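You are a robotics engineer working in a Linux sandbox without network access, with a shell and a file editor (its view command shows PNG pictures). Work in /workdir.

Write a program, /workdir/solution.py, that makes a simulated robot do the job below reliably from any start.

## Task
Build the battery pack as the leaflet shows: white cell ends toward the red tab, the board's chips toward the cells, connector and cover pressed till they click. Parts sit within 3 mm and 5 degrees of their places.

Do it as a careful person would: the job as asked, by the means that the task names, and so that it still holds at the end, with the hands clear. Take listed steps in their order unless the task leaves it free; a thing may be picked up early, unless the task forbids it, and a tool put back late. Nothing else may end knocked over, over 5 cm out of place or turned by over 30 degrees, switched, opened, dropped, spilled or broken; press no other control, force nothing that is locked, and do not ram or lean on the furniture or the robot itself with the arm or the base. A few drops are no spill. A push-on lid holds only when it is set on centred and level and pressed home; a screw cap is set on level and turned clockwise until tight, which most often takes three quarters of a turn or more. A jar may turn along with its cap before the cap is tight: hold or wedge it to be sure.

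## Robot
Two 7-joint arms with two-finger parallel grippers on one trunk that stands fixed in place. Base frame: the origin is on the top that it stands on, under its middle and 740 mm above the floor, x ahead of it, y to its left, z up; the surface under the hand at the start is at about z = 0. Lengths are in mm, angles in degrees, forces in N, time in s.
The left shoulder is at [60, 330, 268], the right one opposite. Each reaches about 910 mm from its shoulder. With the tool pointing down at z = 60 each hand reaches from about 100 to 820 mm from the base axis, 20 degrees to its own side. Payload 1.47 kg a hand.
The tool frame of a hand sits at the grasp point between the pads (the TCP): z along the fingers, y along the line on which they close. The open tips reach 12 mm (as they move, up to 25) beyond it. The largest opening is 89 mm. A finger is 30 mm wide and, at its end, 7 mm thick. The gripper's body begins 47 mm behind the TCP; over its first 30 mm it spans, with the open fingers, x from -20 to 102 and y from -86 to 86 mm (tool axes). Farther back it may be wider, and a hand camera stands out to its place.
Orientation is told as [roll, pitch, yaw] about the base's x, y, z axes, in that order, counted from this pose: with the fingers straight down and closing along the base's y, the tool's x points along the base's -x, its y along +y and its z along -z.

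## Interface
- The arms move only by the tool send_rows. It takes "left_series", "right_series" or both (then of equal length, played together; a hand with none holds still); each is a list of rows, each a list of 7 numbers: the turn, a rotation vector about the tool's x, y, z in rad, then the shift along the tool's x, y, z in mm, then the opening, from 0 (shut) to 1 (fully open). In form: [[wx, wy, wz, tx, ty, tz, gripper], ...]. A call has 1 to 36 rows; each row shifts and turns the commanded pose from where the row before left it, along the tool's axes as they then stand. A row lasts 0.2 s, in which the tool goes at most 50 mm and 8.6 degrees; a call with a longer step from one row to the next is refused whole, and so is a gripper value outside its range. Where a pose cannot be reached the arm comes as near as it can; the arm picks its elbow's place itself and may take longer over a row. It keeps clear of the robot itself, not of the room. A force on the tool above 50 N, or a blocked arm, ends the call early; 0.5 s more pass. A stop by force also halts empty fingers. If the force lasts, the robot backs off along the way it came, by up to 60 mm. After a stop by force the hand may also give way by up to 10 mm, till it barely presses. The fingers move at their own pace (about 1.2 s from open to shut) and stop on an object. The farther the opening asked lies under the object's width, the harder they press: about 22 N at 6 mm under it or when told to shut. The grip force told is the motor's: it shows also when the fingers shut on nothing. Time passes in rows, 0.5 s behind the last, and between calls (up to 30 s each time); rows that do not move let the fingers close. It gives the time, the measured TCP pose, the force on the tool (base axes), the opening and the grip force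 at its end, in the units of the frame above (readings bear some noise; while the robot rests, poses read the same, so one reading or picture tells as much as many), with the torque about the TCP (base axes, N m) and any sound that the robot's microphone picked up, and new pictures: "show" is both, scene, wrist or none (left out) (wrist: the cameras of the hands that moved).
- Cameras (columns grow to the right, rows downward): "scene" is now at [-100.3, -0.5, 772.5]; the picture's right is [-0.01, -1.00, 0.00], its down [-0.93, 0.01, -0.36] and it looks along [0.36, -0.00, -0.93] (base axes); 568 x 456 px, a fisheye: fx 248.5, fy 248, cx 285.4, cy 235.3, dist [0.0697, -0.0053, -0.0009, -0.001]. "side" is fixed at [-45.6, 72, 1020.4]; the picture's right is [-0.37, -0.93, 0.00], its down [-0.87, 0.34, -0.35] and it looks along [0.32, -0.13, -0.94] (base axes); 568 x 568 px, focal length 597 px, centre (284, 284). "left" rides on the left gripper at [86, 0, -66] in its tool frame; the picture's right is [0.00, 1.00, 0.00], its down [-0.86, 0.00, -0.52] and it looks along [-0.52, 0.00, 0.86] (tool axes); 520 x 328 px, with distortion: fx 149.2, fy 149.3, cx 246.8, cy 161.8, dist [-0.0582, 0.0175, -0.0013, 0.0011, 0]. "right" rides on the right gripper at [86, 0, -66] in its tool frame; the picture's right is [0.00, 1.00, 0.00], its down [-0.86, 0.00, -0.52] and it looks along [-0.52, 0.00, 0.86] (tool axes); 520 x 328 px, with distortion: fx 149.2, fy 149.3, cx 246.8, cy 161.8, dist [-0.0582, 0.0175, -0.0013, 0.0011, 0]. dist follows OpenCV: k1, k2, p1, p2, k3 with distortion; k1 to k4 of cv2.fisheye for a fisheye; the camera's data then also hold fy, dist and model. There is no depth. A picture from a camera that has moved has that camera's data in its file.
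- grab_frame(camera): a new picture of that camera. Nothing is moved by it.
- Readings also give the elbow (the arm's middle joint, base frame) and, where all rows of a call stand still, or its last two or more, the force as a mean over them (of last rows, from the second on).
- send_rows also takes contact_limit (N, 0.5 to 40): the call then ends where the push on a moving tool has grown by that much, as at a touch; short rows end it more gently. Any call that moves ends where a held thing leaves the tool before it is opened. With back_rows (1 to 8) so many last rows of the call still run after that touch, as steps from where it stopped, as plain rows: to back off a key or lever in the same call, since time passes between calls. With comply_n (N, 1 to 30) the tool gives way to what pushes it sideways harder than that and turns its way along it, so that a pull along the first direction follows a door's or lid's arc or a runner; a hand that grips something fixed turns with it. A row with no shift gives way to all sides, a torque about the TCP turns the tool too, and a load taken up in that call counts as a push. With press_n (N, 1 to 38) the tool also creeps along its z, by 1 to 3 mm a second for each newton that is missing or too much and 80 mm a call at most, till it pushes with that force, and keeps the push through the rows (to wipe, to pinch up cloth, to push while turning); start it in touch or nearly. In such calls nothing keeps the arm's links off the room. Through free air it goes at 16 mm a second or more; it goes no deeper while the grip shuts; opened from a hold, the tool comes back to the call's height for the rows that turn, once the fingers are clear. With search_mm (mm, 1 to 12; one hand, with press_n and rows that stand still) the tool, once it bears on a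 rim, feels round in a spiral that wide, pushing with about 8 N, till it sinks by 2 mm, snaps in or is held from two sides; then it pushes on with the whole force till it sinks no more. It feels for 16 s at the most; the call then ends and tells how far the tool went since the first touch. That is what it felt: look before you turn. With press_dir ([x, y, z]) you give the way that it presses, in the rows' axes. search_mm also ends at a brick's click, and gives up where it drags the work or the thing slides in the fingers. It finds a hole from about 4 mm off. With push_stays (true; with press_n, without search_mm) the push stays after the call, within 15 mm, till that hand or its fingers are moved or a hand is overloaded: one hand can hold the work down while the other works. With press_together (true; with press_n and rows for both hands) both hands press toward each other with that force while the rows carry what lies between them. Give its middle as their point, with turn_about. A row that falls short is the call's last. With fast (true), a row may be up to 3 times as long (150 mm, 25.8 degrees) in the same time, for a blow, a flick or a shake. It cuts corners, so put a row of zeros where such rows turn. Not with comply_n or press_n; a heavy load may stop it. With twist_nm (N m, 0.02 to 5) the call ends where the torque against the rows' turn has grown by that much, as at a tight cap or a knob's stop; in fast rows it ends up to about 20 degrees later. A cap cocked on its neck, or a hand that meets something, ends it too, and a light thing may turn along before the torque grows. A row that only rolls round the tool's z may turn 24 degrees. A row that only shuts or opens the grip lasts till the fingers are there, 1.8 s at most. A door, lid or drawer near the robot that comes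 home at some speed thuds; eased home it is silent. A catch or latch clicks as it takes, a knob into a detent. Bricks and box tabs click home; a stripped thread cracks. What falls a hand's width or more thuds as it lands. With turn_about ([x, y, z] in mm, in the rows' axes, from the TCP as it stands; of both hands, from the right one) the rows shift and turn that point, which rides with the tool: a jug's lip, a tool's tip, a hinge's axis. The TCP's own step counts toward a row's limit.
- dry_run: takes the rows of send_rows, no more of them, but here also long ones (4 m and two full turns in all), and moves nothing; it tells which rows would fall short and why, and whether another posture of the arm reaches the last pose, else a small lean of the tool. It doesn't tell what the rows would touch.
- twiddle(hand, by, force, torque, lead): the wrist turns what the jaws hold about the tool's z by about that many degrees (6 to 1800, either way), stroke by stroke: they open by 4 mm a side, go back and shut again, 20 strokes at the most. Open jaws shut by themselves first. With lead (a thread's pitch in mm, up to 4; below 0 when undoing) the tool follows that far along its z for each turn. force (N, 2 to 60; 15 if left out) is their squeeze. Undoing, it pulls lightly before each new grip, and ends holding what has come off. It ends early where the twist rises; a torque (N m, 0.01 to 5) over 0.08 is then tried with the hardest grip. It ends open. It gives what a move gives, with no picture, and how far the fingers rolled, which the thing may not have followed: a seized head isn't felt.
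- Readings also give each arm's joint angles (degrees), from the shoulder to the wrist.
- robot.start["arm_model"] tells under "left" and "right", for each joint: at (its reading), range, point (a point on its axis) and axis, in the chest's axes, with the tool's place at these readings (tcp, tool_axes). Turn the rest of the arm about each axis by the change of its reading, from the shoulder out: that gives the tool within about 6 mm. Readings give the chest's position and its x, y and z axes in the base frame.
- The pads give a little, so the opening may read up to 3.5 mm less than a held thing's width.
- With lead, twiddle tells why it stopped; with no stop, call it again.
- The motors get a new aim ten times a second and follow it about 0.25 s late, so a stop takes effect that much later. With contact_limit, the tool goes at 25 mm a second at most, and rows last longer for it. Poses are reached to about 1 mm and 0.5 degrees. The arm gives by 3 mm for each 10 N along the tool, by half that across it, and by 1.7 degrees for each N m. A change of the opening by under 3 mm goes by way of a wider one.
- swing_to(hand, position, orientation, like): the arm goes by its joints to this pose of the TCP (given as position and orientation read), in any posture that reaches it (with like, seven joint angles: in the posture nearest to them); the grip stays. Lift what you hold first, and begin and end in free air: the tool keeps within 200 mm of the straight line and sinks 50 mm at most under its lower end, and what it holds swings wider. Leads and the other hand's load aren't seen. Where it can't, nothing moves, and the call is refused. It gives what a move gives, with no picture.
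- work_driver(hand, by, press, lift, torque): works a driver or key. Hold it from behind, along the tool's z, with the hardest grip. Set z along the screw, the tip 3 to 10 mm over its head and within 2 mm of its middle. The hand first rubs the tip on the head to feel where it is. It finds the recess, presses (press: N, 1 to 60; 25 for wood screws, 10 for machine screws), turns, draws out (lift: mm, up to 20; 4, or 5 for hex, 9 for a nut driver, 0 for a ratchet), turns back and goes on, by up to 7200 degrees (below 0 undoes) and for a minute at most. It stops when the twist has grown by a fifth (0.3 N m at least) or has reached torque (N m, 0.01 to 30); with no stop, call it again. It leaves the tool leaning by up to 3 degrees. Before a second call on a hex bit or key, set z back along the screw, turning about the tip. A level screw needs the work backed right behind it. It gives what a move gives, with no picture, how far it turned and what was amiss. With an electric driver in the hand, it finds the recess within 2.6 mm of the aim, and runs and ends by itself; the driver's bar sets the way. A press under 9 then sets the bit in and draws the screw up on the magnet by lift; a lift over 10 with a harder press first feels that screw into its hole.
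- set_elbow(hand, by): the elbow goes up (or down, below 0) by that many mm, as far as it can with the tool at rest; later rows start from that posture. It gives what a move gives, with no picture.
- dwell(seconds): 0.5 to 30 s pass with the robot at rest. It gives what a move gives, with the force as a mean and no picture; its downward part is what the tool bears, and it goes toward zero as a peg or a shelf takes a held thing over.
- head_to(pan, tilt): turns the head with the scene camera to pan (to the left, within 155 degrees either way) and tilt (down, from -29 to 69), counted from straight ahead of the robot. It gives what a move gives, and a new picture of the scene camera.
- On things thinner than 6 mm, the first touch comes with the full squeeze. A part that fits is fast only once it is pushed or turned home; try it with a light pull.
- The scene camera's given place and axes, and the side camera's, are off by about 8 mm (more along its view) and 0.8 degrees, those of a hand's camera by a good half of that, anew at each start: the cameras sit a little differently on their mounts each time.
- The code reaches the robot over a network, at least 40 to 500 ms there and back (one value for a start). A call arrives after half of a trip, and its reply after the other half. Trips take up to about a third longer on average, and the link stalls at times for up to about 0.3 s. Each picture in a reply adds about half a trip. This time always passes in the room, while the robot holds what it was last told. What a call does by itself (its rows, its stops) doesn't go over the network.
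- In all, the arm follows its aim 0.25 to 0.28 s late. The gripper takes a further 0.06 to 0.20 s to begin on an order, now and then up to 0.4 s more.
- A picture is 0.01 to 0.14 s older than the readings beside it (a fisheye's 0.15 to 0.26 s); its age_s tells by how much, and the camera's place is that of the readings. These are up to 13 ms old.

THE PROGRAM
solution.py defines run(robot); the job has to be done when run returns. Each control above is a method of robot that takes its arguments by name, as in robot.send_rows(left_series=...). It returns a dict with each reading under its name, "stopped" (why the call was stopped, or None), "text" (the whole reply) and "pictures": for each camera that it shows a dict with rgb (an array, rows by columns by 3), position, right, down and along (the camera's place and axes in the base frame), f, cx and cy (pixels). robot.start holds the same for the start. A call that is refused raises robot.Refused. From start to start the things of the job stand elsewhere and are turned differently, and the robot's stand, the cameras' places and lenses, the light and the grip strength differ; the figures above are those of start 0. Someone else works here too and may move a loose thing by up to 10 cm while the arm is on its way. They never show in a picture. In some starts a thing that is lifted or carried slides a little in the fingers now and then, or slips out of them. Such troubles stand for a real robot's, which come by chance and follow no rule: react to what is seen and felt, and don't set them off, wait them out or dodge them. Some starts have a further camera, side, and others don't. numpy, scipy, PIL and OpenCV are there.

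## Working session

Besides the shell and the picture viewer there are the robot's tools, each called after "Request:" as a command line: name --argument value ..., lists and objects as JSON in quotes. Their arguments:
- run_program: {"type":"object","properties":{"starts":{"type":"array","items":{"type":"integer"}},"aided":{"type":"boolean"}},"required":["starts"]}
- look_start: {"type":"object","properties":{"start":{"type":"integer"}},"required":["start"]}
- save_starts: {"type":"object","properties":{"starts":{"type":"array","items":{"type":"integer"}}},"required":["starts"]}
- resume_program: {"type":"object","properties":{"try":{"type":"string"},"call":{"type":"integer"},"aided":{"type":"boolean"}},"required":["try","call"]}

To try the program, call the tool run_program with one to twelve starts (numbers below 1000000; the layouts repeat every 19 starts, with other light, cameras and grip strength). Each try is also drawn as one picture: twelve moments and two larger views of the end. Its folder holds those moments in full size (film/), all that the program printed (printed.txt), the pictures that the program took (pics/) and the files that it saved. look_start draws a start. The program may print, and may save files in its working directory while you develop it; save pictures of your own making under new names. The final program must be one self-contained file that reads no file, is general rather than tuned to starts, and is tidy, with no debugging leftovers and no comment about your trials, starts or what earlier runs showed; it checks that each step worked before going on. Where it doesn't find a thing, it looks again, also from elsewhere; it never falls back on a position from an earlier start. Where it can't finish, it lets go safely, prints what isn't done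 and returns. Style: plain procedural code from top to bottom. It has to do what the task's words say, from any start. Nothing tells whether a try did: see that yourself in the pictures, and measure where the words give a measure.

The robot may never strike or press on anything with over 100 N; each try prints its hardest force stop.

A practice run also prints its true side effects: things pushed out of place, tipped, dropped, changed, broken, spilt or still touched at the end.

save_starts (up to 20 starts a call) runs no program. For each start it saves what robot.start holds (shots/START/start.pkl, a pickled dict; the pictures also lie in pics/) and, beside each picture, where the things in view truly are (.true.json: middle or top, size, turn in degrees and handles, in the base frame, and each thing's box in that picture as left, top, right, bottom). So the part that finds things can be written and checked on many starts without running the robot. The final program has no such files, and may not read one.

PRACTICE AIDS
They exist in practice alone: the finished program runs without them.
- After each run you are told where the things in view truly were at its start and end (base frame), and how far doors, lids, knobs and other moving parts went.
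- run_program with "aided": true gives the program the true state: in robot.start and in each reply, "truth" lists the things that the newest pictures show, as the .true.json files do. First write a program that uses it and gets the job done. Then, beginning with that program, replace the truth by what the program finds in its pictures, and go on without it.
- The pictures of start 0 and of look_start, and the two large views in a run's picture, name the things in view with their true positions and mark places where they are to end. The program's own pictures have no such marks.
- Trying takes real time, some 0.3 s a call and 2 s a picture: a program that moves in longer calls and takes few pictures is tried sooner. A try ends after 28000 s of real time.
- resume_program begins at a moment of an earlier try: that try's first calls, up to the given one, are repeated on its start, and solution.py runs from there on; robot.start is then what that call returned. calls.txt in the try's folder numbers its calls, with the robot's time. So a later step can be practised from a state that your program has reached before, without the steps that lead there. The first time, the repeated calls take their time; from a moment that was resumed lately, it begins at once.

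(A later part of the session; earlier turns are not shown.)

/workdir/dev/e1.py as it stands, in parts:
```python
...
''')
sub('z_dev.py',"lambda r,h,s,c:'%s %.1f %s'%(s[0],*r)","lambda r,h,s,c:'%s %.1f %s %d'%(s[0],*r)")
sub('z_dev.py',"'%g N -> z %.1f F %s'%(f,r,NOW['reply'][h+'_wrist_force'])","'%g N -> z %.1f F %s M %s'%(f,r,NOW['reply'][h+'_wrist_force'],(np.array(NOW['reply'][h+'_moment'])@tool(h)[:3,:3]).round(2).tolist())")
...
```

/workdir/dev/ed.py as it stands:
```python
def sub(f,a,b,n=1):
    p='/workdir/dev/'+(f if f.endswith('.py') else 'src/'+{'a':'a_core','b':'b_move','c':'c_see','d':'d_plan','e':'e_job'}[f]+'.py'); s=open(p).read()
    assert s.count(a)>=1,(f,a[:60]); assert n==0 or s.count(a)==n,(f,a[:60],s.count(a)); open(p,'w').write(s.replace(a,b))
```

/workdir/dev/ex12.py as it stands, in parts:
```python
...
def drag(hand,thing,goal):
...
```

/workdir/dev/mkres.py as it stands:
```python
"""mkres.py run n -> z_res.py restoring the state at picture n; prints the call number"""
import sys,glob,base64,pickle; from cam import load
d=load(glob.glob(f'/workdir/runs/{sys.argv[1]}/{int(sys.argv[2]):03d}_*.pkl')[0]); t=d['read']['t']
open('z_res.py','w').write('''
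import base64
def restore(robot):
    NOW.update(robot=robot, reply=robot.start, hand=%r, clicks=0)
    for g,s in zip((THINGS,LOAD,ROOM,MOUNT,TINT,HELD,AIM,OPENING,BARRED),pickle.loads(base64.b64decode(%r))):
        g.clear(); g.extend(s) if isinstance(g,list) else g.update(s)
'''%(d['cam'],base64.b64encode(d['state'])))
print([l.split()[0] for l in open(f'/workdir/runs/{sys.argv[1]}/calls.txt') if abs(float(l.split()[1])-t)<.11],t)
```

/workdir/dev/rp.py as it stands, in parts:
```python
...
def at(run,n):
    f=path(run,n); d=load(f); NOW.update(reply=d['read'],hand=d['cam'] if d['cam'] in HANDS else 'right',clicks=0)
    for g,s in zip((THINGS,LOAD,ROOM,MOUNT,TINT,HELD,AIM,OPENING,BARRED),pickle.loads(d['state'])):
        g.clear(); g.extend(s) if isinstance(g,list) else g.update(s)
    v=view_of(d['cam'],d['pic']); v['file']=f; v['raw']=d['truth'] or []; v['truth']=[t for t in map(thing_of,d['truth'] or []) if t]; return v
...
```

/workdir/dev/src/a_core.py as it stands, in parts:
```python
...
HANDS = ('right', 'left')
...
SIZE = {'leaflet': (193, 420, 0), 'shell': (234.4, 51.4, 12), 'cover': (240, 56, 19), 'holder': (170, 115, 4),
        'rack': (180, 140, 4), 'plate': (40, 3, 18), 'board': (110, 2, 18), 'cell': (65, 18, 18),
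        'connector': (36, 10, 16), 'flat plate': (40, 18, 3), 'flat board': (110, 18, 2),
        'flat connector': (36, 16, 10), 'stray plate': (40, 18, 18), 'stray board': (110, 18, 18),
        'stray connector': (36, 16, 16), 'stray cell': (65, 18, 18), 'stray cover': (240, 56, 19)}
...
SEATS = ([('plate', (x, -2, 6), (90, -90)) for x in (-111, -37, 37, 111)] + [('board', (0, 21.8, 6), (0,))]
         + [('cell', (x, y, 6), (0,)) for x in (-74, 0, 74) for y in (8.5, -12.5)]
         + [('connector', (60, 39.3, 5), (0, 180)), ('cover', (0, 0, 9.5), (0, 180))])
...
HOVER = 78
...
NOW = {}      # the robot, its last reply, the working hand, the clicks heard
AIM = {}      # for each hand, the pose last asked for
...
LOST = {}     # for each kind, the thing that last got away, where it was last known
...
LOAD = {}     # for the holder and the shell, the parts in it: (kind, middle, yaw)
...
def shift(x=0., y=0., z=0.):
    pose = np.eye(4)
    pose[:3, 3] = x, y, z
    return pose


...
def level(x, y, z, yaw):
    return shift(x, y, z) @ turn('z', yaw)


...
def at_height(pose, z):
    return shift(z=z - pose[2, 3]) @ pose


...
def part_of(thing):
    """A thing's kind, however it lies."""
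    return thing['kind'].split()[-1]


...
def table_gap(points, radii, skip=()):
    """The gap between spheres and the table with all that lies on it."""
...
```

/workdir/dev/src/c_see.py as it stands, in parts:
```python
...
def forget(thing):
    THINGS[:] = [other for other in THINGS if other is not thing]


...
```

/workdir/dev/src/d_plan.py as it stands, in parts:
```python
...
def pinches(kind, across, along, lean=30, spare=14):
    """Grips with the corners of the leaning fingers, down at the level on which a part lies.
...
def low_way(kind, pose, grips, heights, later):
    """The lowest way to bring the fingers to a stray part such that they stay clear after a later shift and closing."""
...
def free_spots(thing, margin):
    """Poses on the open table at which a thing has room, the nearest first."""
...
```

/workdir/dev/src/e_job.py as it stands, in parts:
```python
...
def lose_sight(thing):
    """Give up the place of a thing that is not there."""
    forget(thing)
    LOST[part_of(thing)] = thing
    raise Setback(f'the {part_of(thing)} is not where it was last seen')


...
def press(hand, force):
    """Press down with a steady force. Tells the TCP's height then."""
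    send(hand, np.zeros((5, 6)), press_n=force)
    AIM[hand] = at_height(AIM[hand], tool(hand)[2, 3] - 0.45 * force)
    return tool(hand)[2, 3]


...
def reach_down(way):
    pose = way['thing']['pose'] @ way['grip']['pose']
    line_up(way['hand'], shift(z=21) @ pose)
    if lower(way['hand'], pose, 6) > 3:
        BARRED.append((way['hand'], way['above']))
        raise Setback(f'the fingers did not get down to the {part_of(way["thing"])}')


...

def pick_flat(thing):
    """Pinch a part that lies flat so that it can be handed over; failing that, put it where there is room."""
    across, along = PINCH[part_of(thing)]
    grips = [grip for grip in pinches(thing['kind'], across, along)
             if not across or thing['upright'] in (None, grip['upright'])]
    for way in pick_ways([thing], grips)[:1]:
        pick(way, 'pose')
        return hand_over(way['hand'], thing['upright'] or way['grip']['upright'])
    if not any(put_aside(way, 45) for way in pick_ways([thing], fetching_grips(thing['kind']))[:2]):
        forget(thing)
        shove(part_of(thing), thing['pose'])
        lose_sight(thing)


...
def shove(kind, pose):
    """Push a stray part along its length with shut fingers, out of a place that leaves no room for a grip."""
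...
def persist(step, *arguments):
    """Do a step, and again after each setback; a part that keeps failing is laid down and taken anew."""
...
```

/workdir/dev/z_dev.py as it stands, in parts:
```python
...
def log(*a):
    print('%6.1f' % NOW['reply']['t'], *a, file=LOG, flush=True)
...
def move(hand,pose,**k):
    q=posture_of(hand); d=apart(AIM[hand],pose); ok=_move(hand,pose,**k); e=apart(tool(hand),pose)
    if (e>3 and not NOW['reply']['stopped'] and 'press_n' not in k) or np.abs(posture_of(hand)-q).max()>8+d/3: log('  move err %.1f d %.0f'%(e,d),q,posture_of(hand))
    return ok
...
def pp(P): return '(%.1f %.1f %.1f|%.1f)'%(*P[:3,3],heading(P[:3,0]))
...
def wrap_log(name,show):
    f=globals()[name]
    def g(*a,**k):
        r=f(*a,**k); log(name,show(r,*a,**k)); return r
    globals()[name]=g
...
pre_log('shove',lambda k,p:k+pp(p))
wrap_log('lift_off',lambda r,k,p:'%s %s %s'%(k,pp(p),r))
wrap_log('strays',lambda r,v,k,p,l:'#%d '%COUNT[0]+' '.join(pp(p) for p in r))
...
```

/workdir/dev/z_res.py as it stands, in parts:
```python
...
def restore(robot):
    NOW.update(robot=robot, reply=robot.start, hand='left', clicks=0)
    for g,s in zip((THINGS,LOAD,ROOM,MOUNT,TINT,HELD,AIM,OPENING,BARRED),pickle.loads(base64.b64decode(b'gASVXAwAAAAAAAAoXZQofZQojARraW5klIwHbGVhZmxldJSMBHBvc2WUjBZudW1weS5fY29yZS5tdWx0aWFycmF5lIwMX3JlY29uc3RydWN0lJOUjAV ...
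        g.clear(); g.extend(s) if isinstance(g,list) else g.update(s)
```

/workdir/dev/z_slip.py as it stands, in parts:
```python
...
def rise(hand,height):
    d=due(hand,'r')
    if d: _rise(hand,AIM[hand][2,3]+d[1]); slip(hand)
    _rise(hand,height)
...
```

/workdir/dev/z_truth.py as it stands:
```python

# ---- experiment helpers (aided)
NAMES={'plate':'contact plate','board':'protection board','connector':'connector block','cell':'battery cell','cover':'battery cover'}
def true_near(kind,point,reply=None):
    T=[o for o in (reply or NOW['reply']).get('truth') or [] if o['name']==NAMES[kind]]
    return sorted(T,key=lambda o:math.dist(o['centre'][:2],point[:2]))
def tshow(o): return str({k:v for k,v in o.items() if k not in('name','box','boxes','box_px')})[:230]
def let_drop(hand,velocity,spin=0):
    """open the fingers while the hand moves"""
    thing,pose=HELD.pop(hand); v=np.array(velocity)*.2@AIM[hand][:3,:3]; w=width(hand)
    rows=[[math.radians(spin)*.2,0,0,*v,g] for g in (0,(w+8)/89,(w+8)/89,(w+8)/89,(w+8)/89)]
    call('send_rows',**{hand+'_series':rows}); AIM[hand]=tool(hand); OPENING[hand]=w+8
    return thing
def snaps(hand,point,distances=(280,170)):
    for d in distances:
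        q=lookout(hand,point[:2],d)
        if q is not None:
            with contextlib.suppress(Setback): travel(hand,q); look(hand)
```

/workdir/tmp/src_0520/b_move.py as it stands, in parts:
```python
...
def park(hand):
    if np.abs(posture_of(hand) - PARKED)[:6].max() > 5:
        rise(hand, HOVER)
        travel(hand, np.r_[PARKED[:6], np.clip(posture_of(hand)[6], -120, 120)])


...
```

```bash
cd /workdir/dev; export OMP_NUM_THREADS=1; python3 - <<'E'
from ed import sub
sub('e',"""        forget(thing)
        shove(part_of(thing), thing['pose'])
        lose_sight(thing)
""","""        forget(thing)
        drag(thing)
        lose_sight(thing)
""")
sub('e','''def pick_flat(thing):''','''def drag(thing):
    """Slide a flat part under a fingertip out of a place that leaves no room for a grip."""
    kind, start = thing['kind'], at_height(thing['pose'], 7)
    way = low_way(kind, start, pinches(kind, 0, 0, 15, 0) + pinches(kind, 90, 0, 15, 0), [SIZE[kind][2] + 0.5], 0)
    for spot in free_spots(thing, 25) if way else ():
        path = np.linspace(start[:3, 3], (*spot[:2, 3], 7), 40)
        if table_gap(path[3:], 0).min() > 6.9:
            reach_over(way)
            reach_down(way)
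            press(way['hand'], 4)
            move(way['hand'], shift(*path[-1] - path[0]) @ AIM[way['hand']], step=5, contact_limit=8)
            thing['pose'] = shift(*path[-1] - path[0]) @ start
            return


def pick_flat(thing):''')
sub('z_dev.py',"wrap_log('lift_off'","wrap_log('drag',lambda r,t:pp(t['pose']))\nwrap_log('lift_off'")
E
cat > ex15.py <<'E'

SEED=2; JOLT=1; SPIN=2
PLAN={12:('l',(-11,-14,-35))}
def run(robot):
    restore(robot); LOST['connector']={'kind':'connector','pose':level(410,-18,5,123)}; NOW['slipped']='connector'
    for seat in SEATS[len(LOAD['shell']):]:
        try: persist(fill,seat)
        except Failure as f: log('FAILURE',f); break
    for h in HANDS: rise(h,HOVER); park(h)
E
python3 mkres.py 032_start111 89; ./mk.sh src/*.py z_dev.py z_res.py z_truth.py ex15.py z_slip.py; cat > ex20.py <<'E'
from rp import *
v=at('032_start111',88); t={'kind':'flat connector','pose':level(410.4,-17.3,5,123.3)}
reach_over=reach_down=lambda w:print(w['hand'],w['cost']); press=lambda *a:0; move=lambda *a,**k:0
drag(t); print(pp(t['pose']))
E
python3 ex20.py
```

```text
['381'] 682.7Traceback (most recent call last):
  File "/workdir/dev/ex20.py", line 4, in <module>
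    drag(t); print(pp(t['pose']))
    ~~~~^^^
  File "sol", line 1381, in drag
  File "sol", line 1244, in reach_over
  File "sol", line 418, in set_opening
  File "sol", line 386, in send
  File "sol", line 368, in call
KeyError: 'robot'
```

```bash
cd /workdir/dev; ls; wc -l src/*.py; cat mk.sh
```

```text
ba0.py
cam.py
chk.py
cs.py
e1.py
ed.py
ev1.py
ev2.py
ev3.py
ex1.py
ex10.py
ex11.py
ex12.py
ex13.py
ex14.py
ex15.py
ex16.py
ex2.py
ex20.py
ex21.py
ex22.py
ex23.py
ex24.py
ex25.py
ex26.py
ex27.py
ex3.py
ex4.py
ex5.py
ex6.py
ex7.py
ex8.py
ex9.py
fe.py
fe2.py
fe3.py
fe4.py
h1.py
lay.py
layouts.py
lg.py
lg2.py
lg3.py
lg4.py
lib0.py
lib1.py
looks.py
m2.py
mk.sh
mkres.py
mock.py
mont.py
off.py
pa.py
pb.py
pc.py
pr.py
rf.py
rf2.py
rf3.py
rf4.py
rooms.py
rp.py
src
t1.py
t10.py
t11.py
t12.py
t13.py
t14.py
t15.py
t16.py
t17.py
t18.py
t19.py
t2.py
t3.py
t4.py
t5.py
t6.py
t7.py
t8.py
t9.py
tk.py
tr.py
v1.py
v2.py
v3.py
v4.py
v5.py
w1.py
z_aided.py
z_dev.py
z_res.py
z_slip.py
z_truth.py
  354 src/a_core.py
  177 src/b_move.py
  360 src/c_see.py
  194 src/d_plan.py
  684 src/e_job.py
 1769 total
#!/bin/bash
cd /workdir/dev; cat "$@" > ../solution.py; python3 -m pyflakes ../solution.py 2>/dev/null | grep -v redefinition | head
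```

Request:
resume_program --try "032_start111" --call 381 --aided true

```text
start 111: the program ran to its end; ended at 2401 s after 959 calls; force stops 0; side effects: none; picture: runs/033_start111/film.png
truly, at the start (base frame, mm): battery shell middle [364.0, 10.0, 6.0], turned -96.0 degrees; battery cell middle [205.0, 106.0, 9.0], turned -11.0 degrees; battery cell middle [289.0, 436.0, 9.0], turned 116.0 degrees; battery cell middle [212.0, 231.0, 9.0], turned -94.0 degrees; battery cell middle [169.0, -16.0, 9.0], turned 76.0 degrees; battery cell middle [485.0, 235.0, 9.0], turned -92.0 degrees; battery cell middle [440.0, 382.0, 9.0], turned 46.0 degrees; contact plate middle [366.0, -185.0, 13.0], turned -94.0 degrees; contact plate middle [363.0, -225.0, 13.0], turned -94.0 degrees; contact plate middle [361.0, -265.0, 13.0], turned -94.0 degrees; contact plate middle [358.0, -305.0, 13.0], turned -94.0 degrees; protection board middle [427.0, -250.0, 13.0], turned -94.0 degrees; connector block middle [236.0, -347.0, 8.0], turned -117.0 degrees; battery cover middle [472.0, -3.0, 10.0], turned -91.0 degrees; ribbed cell holder middle [370.0, 252.0, 4.0], turned -90.0 degrees; leaflet middle [629.0, -8.0, 133.0], turned -90.0 degrees
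truly, at the end (base frame, mm): battery shell middle [376.0, 15.0, 6.0], turned -93.0 degrees; battery cell middle [378.0, 97.0, 12.0], turned -93.0 degrees; battery cell middle [371.0, -50.0, 12.0], turned -93.0 degrees; battery cell middle [355.0, 98.0, 12.0], turned -93.0 degrees; battery cell middle [374.0, 24.0, 12.0], turned -93.0 degrees; battery cell middle [217.0, -145.0, 9.0], turned -42.0 degrees; battery cell middle [351.0, 25.0, 12.0], turned -93.0 degrees; contact plate middle [368.0, 134.0, 12.0], turned 87.0 degrees; contact plate middle [364.0, 61.0, 12.0], turned 88.0 degrees; contact plate middle [361.0, -13.0, 12.0], turned 87.0 degrees; contact plate middle [358.0, -86.0, 12.0], turned 87.0 degrees; protection board middle [387.0, 23.0, 12.0], turned -93.0 degrees; connector block middle [401.0, -38.0, 11.0], turned 87.0 degrees; battery cover middle [472.0, -3.0, 10.0], turned -91.0 degrees
```

```bash
cd /workdir/dev; cat src/a_core.py src/b_move.py
```

```text
"""Build the battery pack: four contact plates, the board, six cells, the connector, the cover.

Lengths are in mm and angles in degrees. A pose is a 4 x 4 matrix in the base frame.
"""
import contextlib
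import itertools
import math

import cv2
import numpy as np
from scipy.ndimage import gaussian_filter1d, map_coordinates
from scipy.optimize import least_squares
from scipy.sparse.csgraph import dijkstra
from scipy.spatial import ConvexHull
from scipy.spatial.transform import Rotation

# ---------------------------------------------------------------- what is known beforehand

HANDS = ('right', 'left')
OTHER = {'left': 'right', 'right': 'left'}
SIDE = {'left': 1, 'right': -1}

# A thing's frame lies in its middle, with x along its length and z up; the leaflet's lies in its foot.
# A flat part lies on its broad side; of a stray one it is not known how it lies.
SIZE = {'leaflet': (193, 420, 0), 'shell': (234.4, 51.4, 12), 'cover': (240, 56, 19), 'holder': (170, 115, 4),
        'rack': (180, 140, 4), 'plate': (40, 3, 18), 'board': (110, 2, 18), 'cell': (65, 18, 18),
        'connector': (36, 10, 16), 'flat plate': (40, 18, 3), 'flat board': (110, 18, 2),
        'flat connector': (36, 16, 10), 'stray plate': (40, 18, 18), 'stray board': (110, 18, 18),
        'stray connector': (36, 16, 16), 'stray cell': (65, 18, 18), 'stray cover': (240, 56, 19)}
FIXTURES = ('leaflet', 'shell', 'cover', 'holder', 'rack')
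LOOSE = ('shell', 'cover', 'holder', 'rack', 'cell', 'connector')

# How things look from above: patches (colours, weight, x, y, length, breadth), and the colours and weight of a rim.
LOOKS = {
    'leaflet': ([('pale dark green red', 1, 60, 0, 120, 420), ('pale', 0.5, 6, 0, 12, 420),
                 ('table dark green', 0.7, -8, 0, 16, 420), ('table', 0.4, 30, 235, 60, 40),
                 ('table', 0.4, 30, -235, 60, 40)], ('table', 0)),
    'shell': ([('dark green navy', 1, 0, 0, 234, 51), ('red', 0.25, 126, 0, 14, 28),
               ('dark pale', 0.15, 60, 36, 41, 21)], ('table', 0.5)),
    'cover': ([('dark', 0.4, 90, 0, 60, 56), ('dark', 0.4, -90, 0, 60, 56), ('pale', 0.4, 0, 0, 100, 32),
               ('pale dark', 0.1, 0, 0, 240, 56)], ('table', 0.4)),
    'stray cover': ([('dark', 0.4, 85, 0, 55, 44), ('dark', 0.4, -85, 0, 55, 44), ('pale', 0.5, 0, 0, 100, 32),
                     ('dark', 0.1, 0, 23, 200, 6), ('dark', 0.1, 0, -23, 200, 6)], ('table', 0)),
    'holder': ([('pale', 1, 0, 0, 170, 115), ('navy dark table', 0.25, 0, 40, 110, 8)], ('table', 0.7)),
    'rack': ([('pale green', 1, 0, 0, 180, 140)], ('table', 0.7)),
    'cell': ([('green', 1, -6, 0, 53, 15), ('pale', 0.25, 26.5, 0, 12, 15)], ('table pale dark', 0.3)),
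    'connector': ([('pale dark', 1, 0, 0, 36, 10)], ('table', 1)),
    'flat connector': ([('pale dark', 1, 0, 0, 36, 16)], ('table', 1)),
    'stray connector': ([('pale', 1, 0, 0, 32, 10)], ('table dark green navy', 1)),
    'plate': ([('pale', 1, 0, 0, 40, 3)], ('table', 1)),
    'flat plate': ([('pale', 1, 0, 0, 40, 18)], ('table', 1)),
    'stray plate': ([('pale', 0.7, 0, 0, 36, 3), ('pale', 0.3, 0, 0, 40, 18)], ('table dark green navy', 1)),
    'board': ([('violet', 1, 0, 0, 110, 2)], ('other', 1)),
    'flat board': ([('violet', 1, 0, 0, 110, 18)], ('other', 1)),
    'stray board': ([('violet', 0.7, 0, 0, 106, 3), ('violet', 0.3, 0, 0, 110, 18)], ('other', 1))}

# The things against which a part that fell on them still shows.
SHOWS_ON = {'cell': ('shell', 'cover', 'holder', 'rack'), 'stray board': ('shell', 'cover', 'holder', 'rack', 'cell'),
            'stray plate': ('shell', 'cover', 'cell'), 'stray connector': ('shell', 'cover', 'cell'),
            'stray cover': ('shell', 'holder', 'rack')}

# What looks pale on these: the cover's label, a cell's cap and the shell's tab, each with its middle and size.
PALE = {'cover': ((0, 0, 9), (110, 40, 1)), 'cell': ((26, 0, 0), (13, 18, 18)), 'shell': ((128, 0, -5), (22, 36, 2))}

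# Of these only the top is looked for, this far over the middle; a standing plate's sides mirror the table.
SHOWN = {'plate': 9, 'stray cover': 9.5}

# The mix of red, green and blue that rises outward across a part's outline, and the colours beyond it.
EDGES = {'cell': ((1, -2, 1), 'table navy pale dark'), 'board': ((0, 1, -1), 'other')}

# How a part is held: the jaws' angle to its y axis, the TCP's height over its middle, the opening before and after.
GRIP = {'plate': (0, 23, 16, 8), 'board': (0, 23, 16, 8), 'cell': (90, 18, 78, 72), 'connector': (0, 25, 26, 14),
        'cover': (0, 18.5, 72, 70), 'shell': (0, 18.5, 76, 64)}

# How a part that fell is pinched with the fingers' corners: the jaws' angle to its y axis, and the place along it.
PINCH = {'plate': (90, 0), 'board': (0, 48), 'connector': (90, 0)}

# Where a part is tried, in the tool's frame, when it rides on a rim; and how far the hand may lean with it.
NUDGES = ((0, 0), (-1.3, 0), (0, 1), (0, -1), (1.3, 0), (-1.3, 1), (-1.3, -1), (1.3, 1), (1.3, -1), (-2.6, 0), (2.6, 0),
          (0, 2), (0, -2), (-4, 0), (4, 0))
LEANS = {'plate': (0, 10, -10, 20, -20), 'board': (0, 10, -10), 'cell': (0, 15, -15, 30, -30)}

# The leaflet's steps: the part, its middle in the shell's frame (x toward the red tab) and the ways it may point.
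SEATS = ([('plate', (x, -2, 6), (90, -90)) for x in (-111, -37, 37, 111)] + [('board', (0, 21.8, 6), (0,))]
         + [('cell', (x, y, 6), (0,)) for x in (-74, 0, 74) for y in (8.5, -12.5)]
         + [('connector', (60, 39.3, 5), (0, 180)), ('cover', (0, 0, 9.5), (0, 180))])

# The holder's slots, likewise.
SLOTS = [('plate', (x, -25, 11), 90) for x in (-60, -20, 20, 60)] + [('board', (0, 40, 11), 0)]

# The right arm; the left one is its mirror image. Spheres are (link, x, y, z, radius).
SHOULDER = np.array([60., -330., 268.])
UPPER_ARM, FOREARM, WRIST_OFFSET, TOOL_LENGTH = (52.5, 0, 293), (-77.5, 0, 342.5), 76, 247
JOINT_RANGE = np.array([[-165, -105, -165, 30, -165, 0, -162], [165, 108, 165, 174, 165, 168, 162]])
ARM_SPHERES = np.array(
    [(0, 0, y, 0, 55) for y in (-40, 40)] + [(0, 0, 0, z, 62) for z in (90, 180, 260)]
    + [(1, 0, y, 0, 58) for y in (-65, 0, 65)] + [(1, -70, y, 50, 52) for y in (-65, 0, 65)]
    + [(1, -77, 0, z, 48) for z in (130, 200, 270)] + [(2, 0, y, 0, 48) for y in (-42, 0, 42)]
    + [(3, 0, 0, z, 45) for z in (-255, -200, -150)], float)
MIRROR = np.diag([1., -1., 1., 1.])
DOWN = np.diag([-1., 1., -1., 1.])
PARKED = np.array([0., -25, 0, 95, 0, 110, 0])
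HOVER = 78
RANDOM = np.random.default_rng(1)

# ---------------------------------------------------------------- what is found out on the way

NOW = {}      # the robot, its last reply, the working hand, the clicks heard
AIM = {}      # for each hand, the pose last asked for
OPENING = {}  # for each hand, the opening last asked for
HELD = {}     # for each hand that holds something, the thing and its pose in the tool frame
LOST = {}     # for each kind, the thing that last got away, where it was last known
BARRED = []   # hands with postures that did not work
MOUNT = {}    # for each camera, its pose on what carries it
TINT = {}     # for each camera, the colour in which it sees the table
ROOM = {}     # the table's edges
THINGS = []   # what lies on the table, each with its kind and pose
LOAD = {}     # for the holder and the shell, the parts in it: (kind, middle, yaw)


# ---------------------------------------------------------------- poses

def shift(x=0., y=0., z=0.):
    pose = np.eye(4)
    pose[:3, 3] = x, y, z
    return pose


def turn(axis, degrees):
    """The turn about the x, y or z axis; an array of angles gives an array of poses."""
    angle = np.radians(degrees)
    i, j = {'x': (1, 2), 'y': (2, 0), 'z': (0, 1)}[axis]
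    pose = np.zeros(np.shape(angle) + (4, 4)) + np.eye(4)
    pose[..., i, i] = pose[..., j, j] = np.cos(angle)
    pose[..., j, i] = np.sin(angle)
    pose[..., i, j] = -np.sin(angle)
    return pose


def twist(vector, offset=(0, 0, 0)):
    """The pose made of a rotation vector in degrees and an offset."""
    pose = shift(*offset)
    pose[:3, :3] = Rotation.from_rotvec(vector, degrees=True).as_matrix()
    return pose


def level(x, y, z, yaw):
    return shift(x, y, z) @ turn('z', yaw)


def inverse(pose):
    return np.linalg.inv(pose)


def apply(pose, points):
    return np.asarray(points, float) @ pose[:3, :3].T + pose[:3, 3]


def heading(vector):
    return math.degrees(math.atan2(vector[1], vector[0]))


def wrap(degrees):
    return (degrees + 180) % 360 - 180


def turn_between(first, second):
    """The rotation vector in degrees, about the first pose's axes, that leads to the second."""
    return Rotation.from_matrix(first[:3, :3].T @ second[:3, :3]).as_rotvec(degrees=True)


def apart(first, second):
    return float(np.linalg.norm(first[:3, 3] - second[:3, 3]))


def at_height(pose, z):
    return shift(z=z - pose[2, 3]) @ pose


# ---------------------------------------------------------------- the arms' geometry

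def links(hand, postures):
    """The poses of upper arm, forearm, wrist and tool for an array of postures."""
    q = np.atleast_2d(postures).T
    upper = shift(*SHOULDER) @ turn('z', q[0]) @ turn('y', q[1]) @ turn('z', q[2])
    fore = upper @ shift(*UPPER_ARM) @ turn('y', q[3])
    wrist = fore @ shift(*FOREARM) @ turn('z', q[4]) @ turn('y', q[5])
    tool = wrist @ shift(-WRIST_OFFSET, 0, TOOL_LENGTH) @ turn('z', q[6] + 180)
    frames = np.stack([upper, fore, wrist, tool], 1)
    return MIRROR @ frames @ MIRROR if hand == 'left' else frames


def postures_for(hand, pose, rolls=None):
    """The postures that reach a pose: four for each angle of the last joint, NaN where there is none."""
    pose = shift(*-SHOULDER) @ (MIRROR @ pose @ MIRROR if hand == 'left' else pose)
    flange = pose[:3, 3] - TOOL_LENGTH * pose[:3, 2]
    if rolls is None:
        rolls = wrap(np.arange(0, 360, 6) - heading(pose[:3, :3].T @ (flange * [1, 1, 0])))
    wrist = (pose @ turn('z', -rolls - 180))[:, :3, :3]
    centre = flange + WRIST_OFFSET * wrist[:, :, 0]
    upper, fore = np.linalg.norm(UPPER_ARM), np.linalg.norm(FOREARM)
    bent = math.atan2(UPPER_ARM[0], UPPER_ARM[2]) - math.atan2(FOREARM[0], FOREARM[2])
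    found = []
    with np.errstate(invalid='ignore', divide='ignore'):
        elbow = np.degrees(np.arccos((np.sum(centre ** 2, 1) - upper ** 2 - fore ** 2) / (2 * upper * fore)) + bent)
        unbend = turn('y', -elbow)[:, :3, :3]
        local = unbend @ UPPER_ARM + FOREARM
        hinge = wrist[:, :, 1]
        radial = centre - hinge * np.sum(centre * hinge, 1)[:, None]
        length = np.linalg.norm(radial, axis=1)[:, None]
        cosine = local[:, 2:] / length
        for bend, lean in itertools.product((1, -1), (1, -1)):
            along = (cosine * radial + bend * np.sqrt(1 - cosine ** 2) * np.cross(hinge, radial)) / length
            across = (centre - local[:, 2:] * along) / local[:, :1]
            forearm = np.stack([across, np.cross(along, across), along], 2)
            a, b = forearm @ unbend, forearm.transpose(0, 2, 1) @ wrist
            q = np.degrees([np.arctan2(lean * a[:, 1, 2], lean * a[:, 0, 2]), lean * np.arccos(a[:, 2, 2]),
                            np.arctan2(lean * a[:, 2, 1], -lean * a[:, 2, 0]), np.radians(elbow),
                            np.arctan2(-b[:, 0, 1], b[:, 1, 1]), np.arctan2(-b[:, 2, 0], b[:, 2, 2]),
                            np.radians(rolls)])
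            found.append(q.T)
    return np.vstack(found)


def in_range(postures):
    return np.all((postures >= JOINT_RANGE[0]) & (postures <= JOINT_RANGE[1]), -1)


def tip_reach(opening):
    """How far the fingertips lie beyond the TCP."""
    return float(np.interp(opening, (0, 13, 27, 44, 67, 89), (24.4, 25.1, 25.2, 23.6, 19.7, 12.3)))


def hand_spheres(opening):
    """The fingers, the gripper's body and the camera as spheres (x, y, z, radius) in the tool frame."""
    tip, half = tip_reach(opening), opening / 2
    spheres = [(x, side * (half + y), tip - z, 1.5) for side in (1, -1) for x in (-13.5, -7, 0, 7, 13.5)
               for y, z in ((1.5, 1.5), (5.5, 1.5), (1.5, 6), (6, 10), (11, 22))]
    spheres += [(x, side * (half + 12), tip - 42, 10) for side in (1, -1) for x in (-7, 7)]
    spheres += [(0, side * (half / 1.5 + 36), -62, 20) for side in (1, -1)]
    spheres += [(0, y, -105, 38) for y in (-22, 22)] + [(80, y, -72, 25) for y in (-20, 20)] + [(50, 0, -100, 28)]
    return np.array(spheres, float)


def box_spheres(size):
    """Small spheres along the edges of a box."""
    x, y, z = np.array(size) / 2
    return np.array([(a, b, c, 0.5) for a in np.linspace(-x, x, int(x / 10) + 2) for b in (-y, y) for c in (-z, z)])


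def box_gap(points, pose, size):
    beyond = np.abs((points - pose[:3, 3]) @ pose[:3, :3]) - np.array(size) / 2
    return np.linalg.norm(np.maximum(beyond, 0), axis=-1) + np.minimum(beyond.max(-1), 0)


def of_kind(kind):
    return [thing for thing in THINGS if thing['kind'] == kind]


def part_of(thing):
    """A thing's kind, however it lies."""
    return thing['kind'].split()[-1]


def boxes_of(thing):
    """The boxes (pose, size) that a thing fills, with what is in it."""
    kind, pose = thing['kind'], thing['pose']
    boxes = [(pose, SIZE[kind])]
    if kind == 'leaflet':
        leaning = pose @ turn('y', 27)
        boxes = [(leaning @ shift(1, 0, 149), (2, 420, 298)), (leaning @ shift(1, 0, 200), (2, 470, 240)),
                 (pose @ shift(100, 0, 0), (186, 416, 1))]
    if kind == 'shell':
        boxes += [(pose @ shift(60, 36.2, -2.2), (41.4, 21, 7.6)), (pose @ shift(125.5, 0, -5), (17, 30, 2))]
    if kind == 'holder':
        boxes += [(pose @ level(x, y, 5, yaw), np.add(SIZE[part], (6, 6, -12))) for part, (x, y, _), yaw in SLOTS]
    return boxes + [(pose @ level(*middle, yaw), SIZE[part]) for part, middle, yaw in LOAD.get(kind, ())]


def table_gap(points, radii, skip=()):
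    """The gap between spheres and the table with all that lies on it."""
    gap = points[..., 2].copy()
    low = points[..., 2] - radii < 70
    near, least = points[low], gap[low]
    for thing in THINGS:
        if thing['kind'] != 'leaflet' and not any(thing is other for other in skip):
            for pose, size in boxes_of(thing):
                least = np.minimum(least, box_gap(near, pose, size))
    gap[low] = least
    return gap - radii


def room_gap(points, radii):
    """The gap between spheres and the walls and the leaflet, which may stand anywhere along the wall till found."""
    found = of_kind('leaflet')
    foot, half = (found[0]['pose'], SIZE['leaflet'][1] / 2) if found else (shift(ROOM['front'] - 225), 1000)
    depth, across, z = np.moveaxis(apply(inverse(foot), points), -1, 0)
    beyond = np.stack([0.454 * z - 0.891 * depth, np.abs(across) - half, z - 270], -1)
    leaflet = np.linalg.norm(np.maximum(beyond, 0), axis=-1) + np.minimum(beyond.max(-1), 0)
    return np.minimum(leaflet, np.minimum(points[..., 1] - ROOM['right'], ROOM['front'] - points[..., 0])) - radii


def body_gap(points, radii):
    """The gap between spheres and the arms' columns, the trunk, the head's mast and the foot."""
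    x, y, z = np.moveaxis(points, -1, 0)
    gaps = [np.hypot(np.hypot(x - SHOULDER[0], np.abs(y) + SHOULDER[1]), np.maximum(z - SHOULDER[2], 0)) - 72,
            np.hypot(x, y) - 32, np.hypot(x + z / 8, y) - np.interp(z, (400, 650), (25, 50)),
            np.hypot(np.maximum(np.hypot(x, y) - 50, 0), np.maximum(z - 15, 0))]
    return np.min(gaps, 0) - radii


def arm_spheres(hand, postures, opening, load=None):
    """The centres and radii of the spheres that stand for an arm, its hand and what it holds."""
    tool = hand_spheres(opening)
    if load is not None:
        edges = box_spheres(SIZE[load[0]['kind']])
        tool = np.vstack([tool, np.c_[apply(load[1], edges[:, :3]), edges[:, 3]]])
    spheres = np.vstack([ARM_SPHERES, np.c_[np.full(len(tool), 3), tool]])
    frames = links(hand, postures)[:, spheres[:, 0].astype(int)]
    return np.einsum('nkij,kj->nki', frames[..., :3, :3], spheres[:, 1:4]) + frames[..., :3, 3], spheres[:, 4]


def posture_of(hand):
    return np.array(NOW['reply'][hand + '_joint angles'], float)


def gaps_of(hand, postures, opening, load=None, other=None, skip=()):
    """For each posture, the least gaps to the room, to the robot itself and to the table's things."""
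    points, radii = arm_spheres(hand, postures, opening, load)
    body = body_gap(points[:, 11:], radii[11:]).min(1)
    others, sizes = arm_spheres(OTHER[hand], PARKED if other is None else other, OPENING[OTHER[hand]])
    distance = np.linalg.norm(points[:, radii > 9, None] - others[0, sizes > 9], axis=-1)
    body = np.minimum(body, (distance - radii[radii > 9, None] - sizes[sizes > 9]).min((1, 2)))
    return np.stack([room_gap(points, radii).min(1), body, table_gap(points, radii, skip).min(1)], 1)


def barred(hand, postures):
    """How often postures like these did not work."""
    return sum(np.abs(postures - posture).max(-1) < 15 for side, posture in BARRED if side == hand)


def strain(hand, postures):
    """How awkward postures are: 0 for a plain one; more when swivelled, stretched, near a limit or barred."""
    spare = np.minimum(postures - JOINT_RANGE[0], JOINT_RANGE[1] - postures)
    tight = np.maximum((25, 25, 25, 15, 25, 25, 25) - spare, 0)
    swivel = np.abs(postures[:, 2]) + np.abs(postures[:, 4])
    straight = np.maximum(80 - postures[:, 3], 0) / 12
    return swivel / 25 + np.sum(tight ** 2, 1) / 120 + straight + 12 * barred(hand, postures)


def nearest_posture(hand, pose, like):
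    postures = postures_for(hand, pose, like[6] + np.arange(-24, 25, 2.))
    postures = postures[in_range(postures)]
    return postures[np.argmin(np.linalg.norm(postures - like, axis=1))] if len(postures) else None


# ---------------------------------------------------------------- moving

class Setback(Exception):
    """A step did not work; it may be tried again."""


class Failure(Exception):
    """The job cannot be finished."""


def call(control, **arguments):
    NOW['reply'] = getattr(NOW['robot'], control)(**arguments)
    heard = str(NOW['reply'].get('heard'))
    NOW['clicks'] += heard.count('snap') + heard.count('click') - heard.count('pop')
    return NOW['reply']


def tool(hand):
    pose = shift(*NOW['reply'][hand + '_position'])
    pose[:3, :3] = Rotation.from_euler('xyz', NOW['reply'][hand + '_orientation'], degrees=True).as_matrix()
    return pose @ DOWN


def width(hand):
    return NOW['reply'][hand + '_width']


def send(hand, steps, **options):
    gripper = min(1., (OPENING[hand] + 0.5) / 89) if OPENING[hand] else 0.
    reply = call('send_rows', **{hand + '_series': [[*map(float, step), gripper] for step in steps]}, **options)
    if reply['stopped']:
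        AIM[hand] = tool(hand)
    return reply


def move(hand, pose, step=20, **options):
    """Go straight to a pose. Tells whether the move ran to its end."""
    start, vector = AIM[hand], turn_between(AIM[hand], pose)
    count = min(max(1, math.ceil(apart(start, pose) / step), math.ceil(np.linalg.norm(vector) / 6)), 36)
    offset = (pose[:3, 3] - start[:3, 3]) / count
    steps = [(*np.radians(vector / count), *offset @ (start @ twist(vector * i / count))[:3, :3]) for i in range(count)]
    whole = not send(hand, steps, **options)['stopped'] and apart(tool(hand), pose) < 6
    AIM[hand] = pose if whole else tool(hand)
    return whole


def line_up(hand, pose):
    """Come down to a pose, making up for how far the arm lags sideways."""
    arrived = move(hand, shift(z=5) @ pose)
    if arrived:
        AIM[hand] = at_height(shift(*tool(hand)[:3, 3] - AIM[hand][:3, 3]) @ AIM[hand], AIM[hand][2, 3])
        arrived = move(hand, pose)
    check_held(hand)
    if not arrived:
        BARRED.append((hand, posture_of(hand)))
        raise Setback(f'the {hand} hand does not get down')


def set_opening(hand, opening):
    if opening != OPENING[hand]:
        OPENING[hand] = opening
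        send(hand, np.zeros((1, 6)))


def rise(hand, height):
    """Go straight up, gently at first."""
    if AIM[hand][2, 3] < height - 25:
        move(hand, shift(z=12) @ AIM[hand], step=5)
    if AIM[hand][2, 3] < height - 2:
        move(hand, at_height(AIM[hand], height))


def stops_between(hand, start, goal):
    """Postures that may serve on the way: raised ones, plain ones and a scatter of others."""
    stops = [start, goal]
    for posture, height in itertools.product((start, goal), (40, 130)):
        stops.append(nearest_posture(hand, shift(z=height) @ links(hand, posture)[0, 3], posture))
    for posture in np.linspace(start, goal, 3):
        place = links(hand, posture)[0, 3, :2, 3]
        bearing = heading((place[0] - SHOULDER[0], -SIDE[hand] * place[1] - SHOULDER[1]))
        stops += [np.array([bearing, lean, 0, 125, 0, 55 - lean, posture[6]]) for lean in (10, -15)]
    scatter = np.linspace(start, goal, 150) + RANDOM.normal((0, -10, 0, -15, 0, 0, 0), 22, (150, 7))
    return np.array([stop for stop in stops if stop is not None] + list(scatter[in_range(scatter)]))


def route(hand, goal, margin):
    """The shortest chain of postures that leads to the goal through free air, with a margin to the robot itself."""
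    def gaps(postures):
        return gaps_of(hand, postures, OPENING[hand], HELD.get(hand), posture_of(OTHER[hand]))

    def clear(postures):
        away = np.abs(postures[:, None] - ends).max(-1)[..., None]
        return np.all(gaps(postures) >= np.minimum((25, margin, 14), (end_gaps - 3 + away / 4).min(1)), 1)

    ends = np.array([posture_of(hand), goal])
    end_gaps = gaps(ends)
    if end_gaps[1].min() < -3:
        return []
    stops = stops_between(hand, *ends)
    stops = stops[clear(stops)]
    poses = links(hand, stops)[:, 3]
    spans = np.abs(stops[:, None] - stops).max(-1) + 30 + 100 * (1 + poses[:, 2, 2])
    checked = set()
    for _ in range(500):
        before = dijkstra(spans, indices=0, return_predecessors=True)[1]
        if before[1] < 0:
            break
        chain = [1]
        while chain[0]:
            chain.insert(0, before[chain[0]])
        for a, b in zip(chain, chain[1:]):
            leg = np.linspace(stops[a], stops[b], int(np.abs(stops[a] - stops[b]).max() / 4) + 3)
            if (a, b) not in checked and not np.all(clear(leg)):
                spans[a, b] = spans[b, a] = 0
                break
            checked.add((a, b))
        else:
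            return stops[chain]
    return []


def swing(hand, start, goal):
    """Turn the joints evenly to a posture; in parts, and a short one straight, where one swing will not do."""
    poses = links(hand, np.linspace(start, goal, 11))[:, 3]
    path, pose = poses[:, :3, 3], poses[-1]
    stray = np.linalg.norm(path - np.linspace(path[0], path[-1], 11), axis=1).max()
    if stray < 150 and path[:, 2].min() > min(path[0, 2], path[-1, 2]) - 35:
        angles = Rotation.from_matrix((pose @ DOWN)[:3, :3]).as_euler('xyz', degrees=True)
        with contextlib.suppress(NOW['robot'].Refused):
            reply = call('swing_to', hand=hand, position=pose[:3, 3].tolist(), orientation=angles.tolist(),
                         like=goal.tolist())
            AIM[hand] = tool(hand) if reply['stopped'] else pose
            return not reply['stopped']
    if np.abs(goal - start).max() < 16:
        return apart(AIM[hand], pose) < 45 and move(hand, pose)
    return swing(hand, start, (start + goal) / 2) and swing(hand, (start + goal) / 2, goal)


def breadth(thing, pose):
    """How wide a thing is between the jaws, if it has this pose in the tool frame."""
    return np.abs(pose[1, :3]) @ SIZE[thing['kind']]


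def check_held(hand):
    """Make sure that what the hand should hold is still there."""
    if hand in HELD and width(hand) < max(breadth(*HELD[hand]) - 6, 0.7):
        thing, pose = HELD.pop(hand)
        LOST[part_of(thing)] = {**thing, 'pose': tool(hand) @ pose}
        raise Setback(f'the {part_of(thing)} slipped from the hand')


def travel(hand, goal):
    """Take the arm to a posture by a way that is clear."""
    for margin in (36, 24, 10):
        chain = route(hand, goal, margin) if np.abs(posture_of(hand) - goal).max() > 1 else [goal]
        arrived = len(chain) and all(swing(hand, *leg) for leg in zip(chain, chain[1:]))
        check_held(hand)
        if arrived:
            return
        if len(chain):
            break
    BARRED.append((hand, goal))
    raise Setback(f'the {hand} arm finds no way')


def park(hand):
    if np.abs(posture_of(hand) - PARKED)[:6].max() > 5:
        rise(hand, HOVER)
        travel(hand, np.r_[PARKED[:6], np.clip(posture_of(hand)[6], -120, 120)])


def use(hand):
    """Make this the working hand, with the other one out of its way."""
    park(OTHER[hand])
    NOW['hand'] = hand
```

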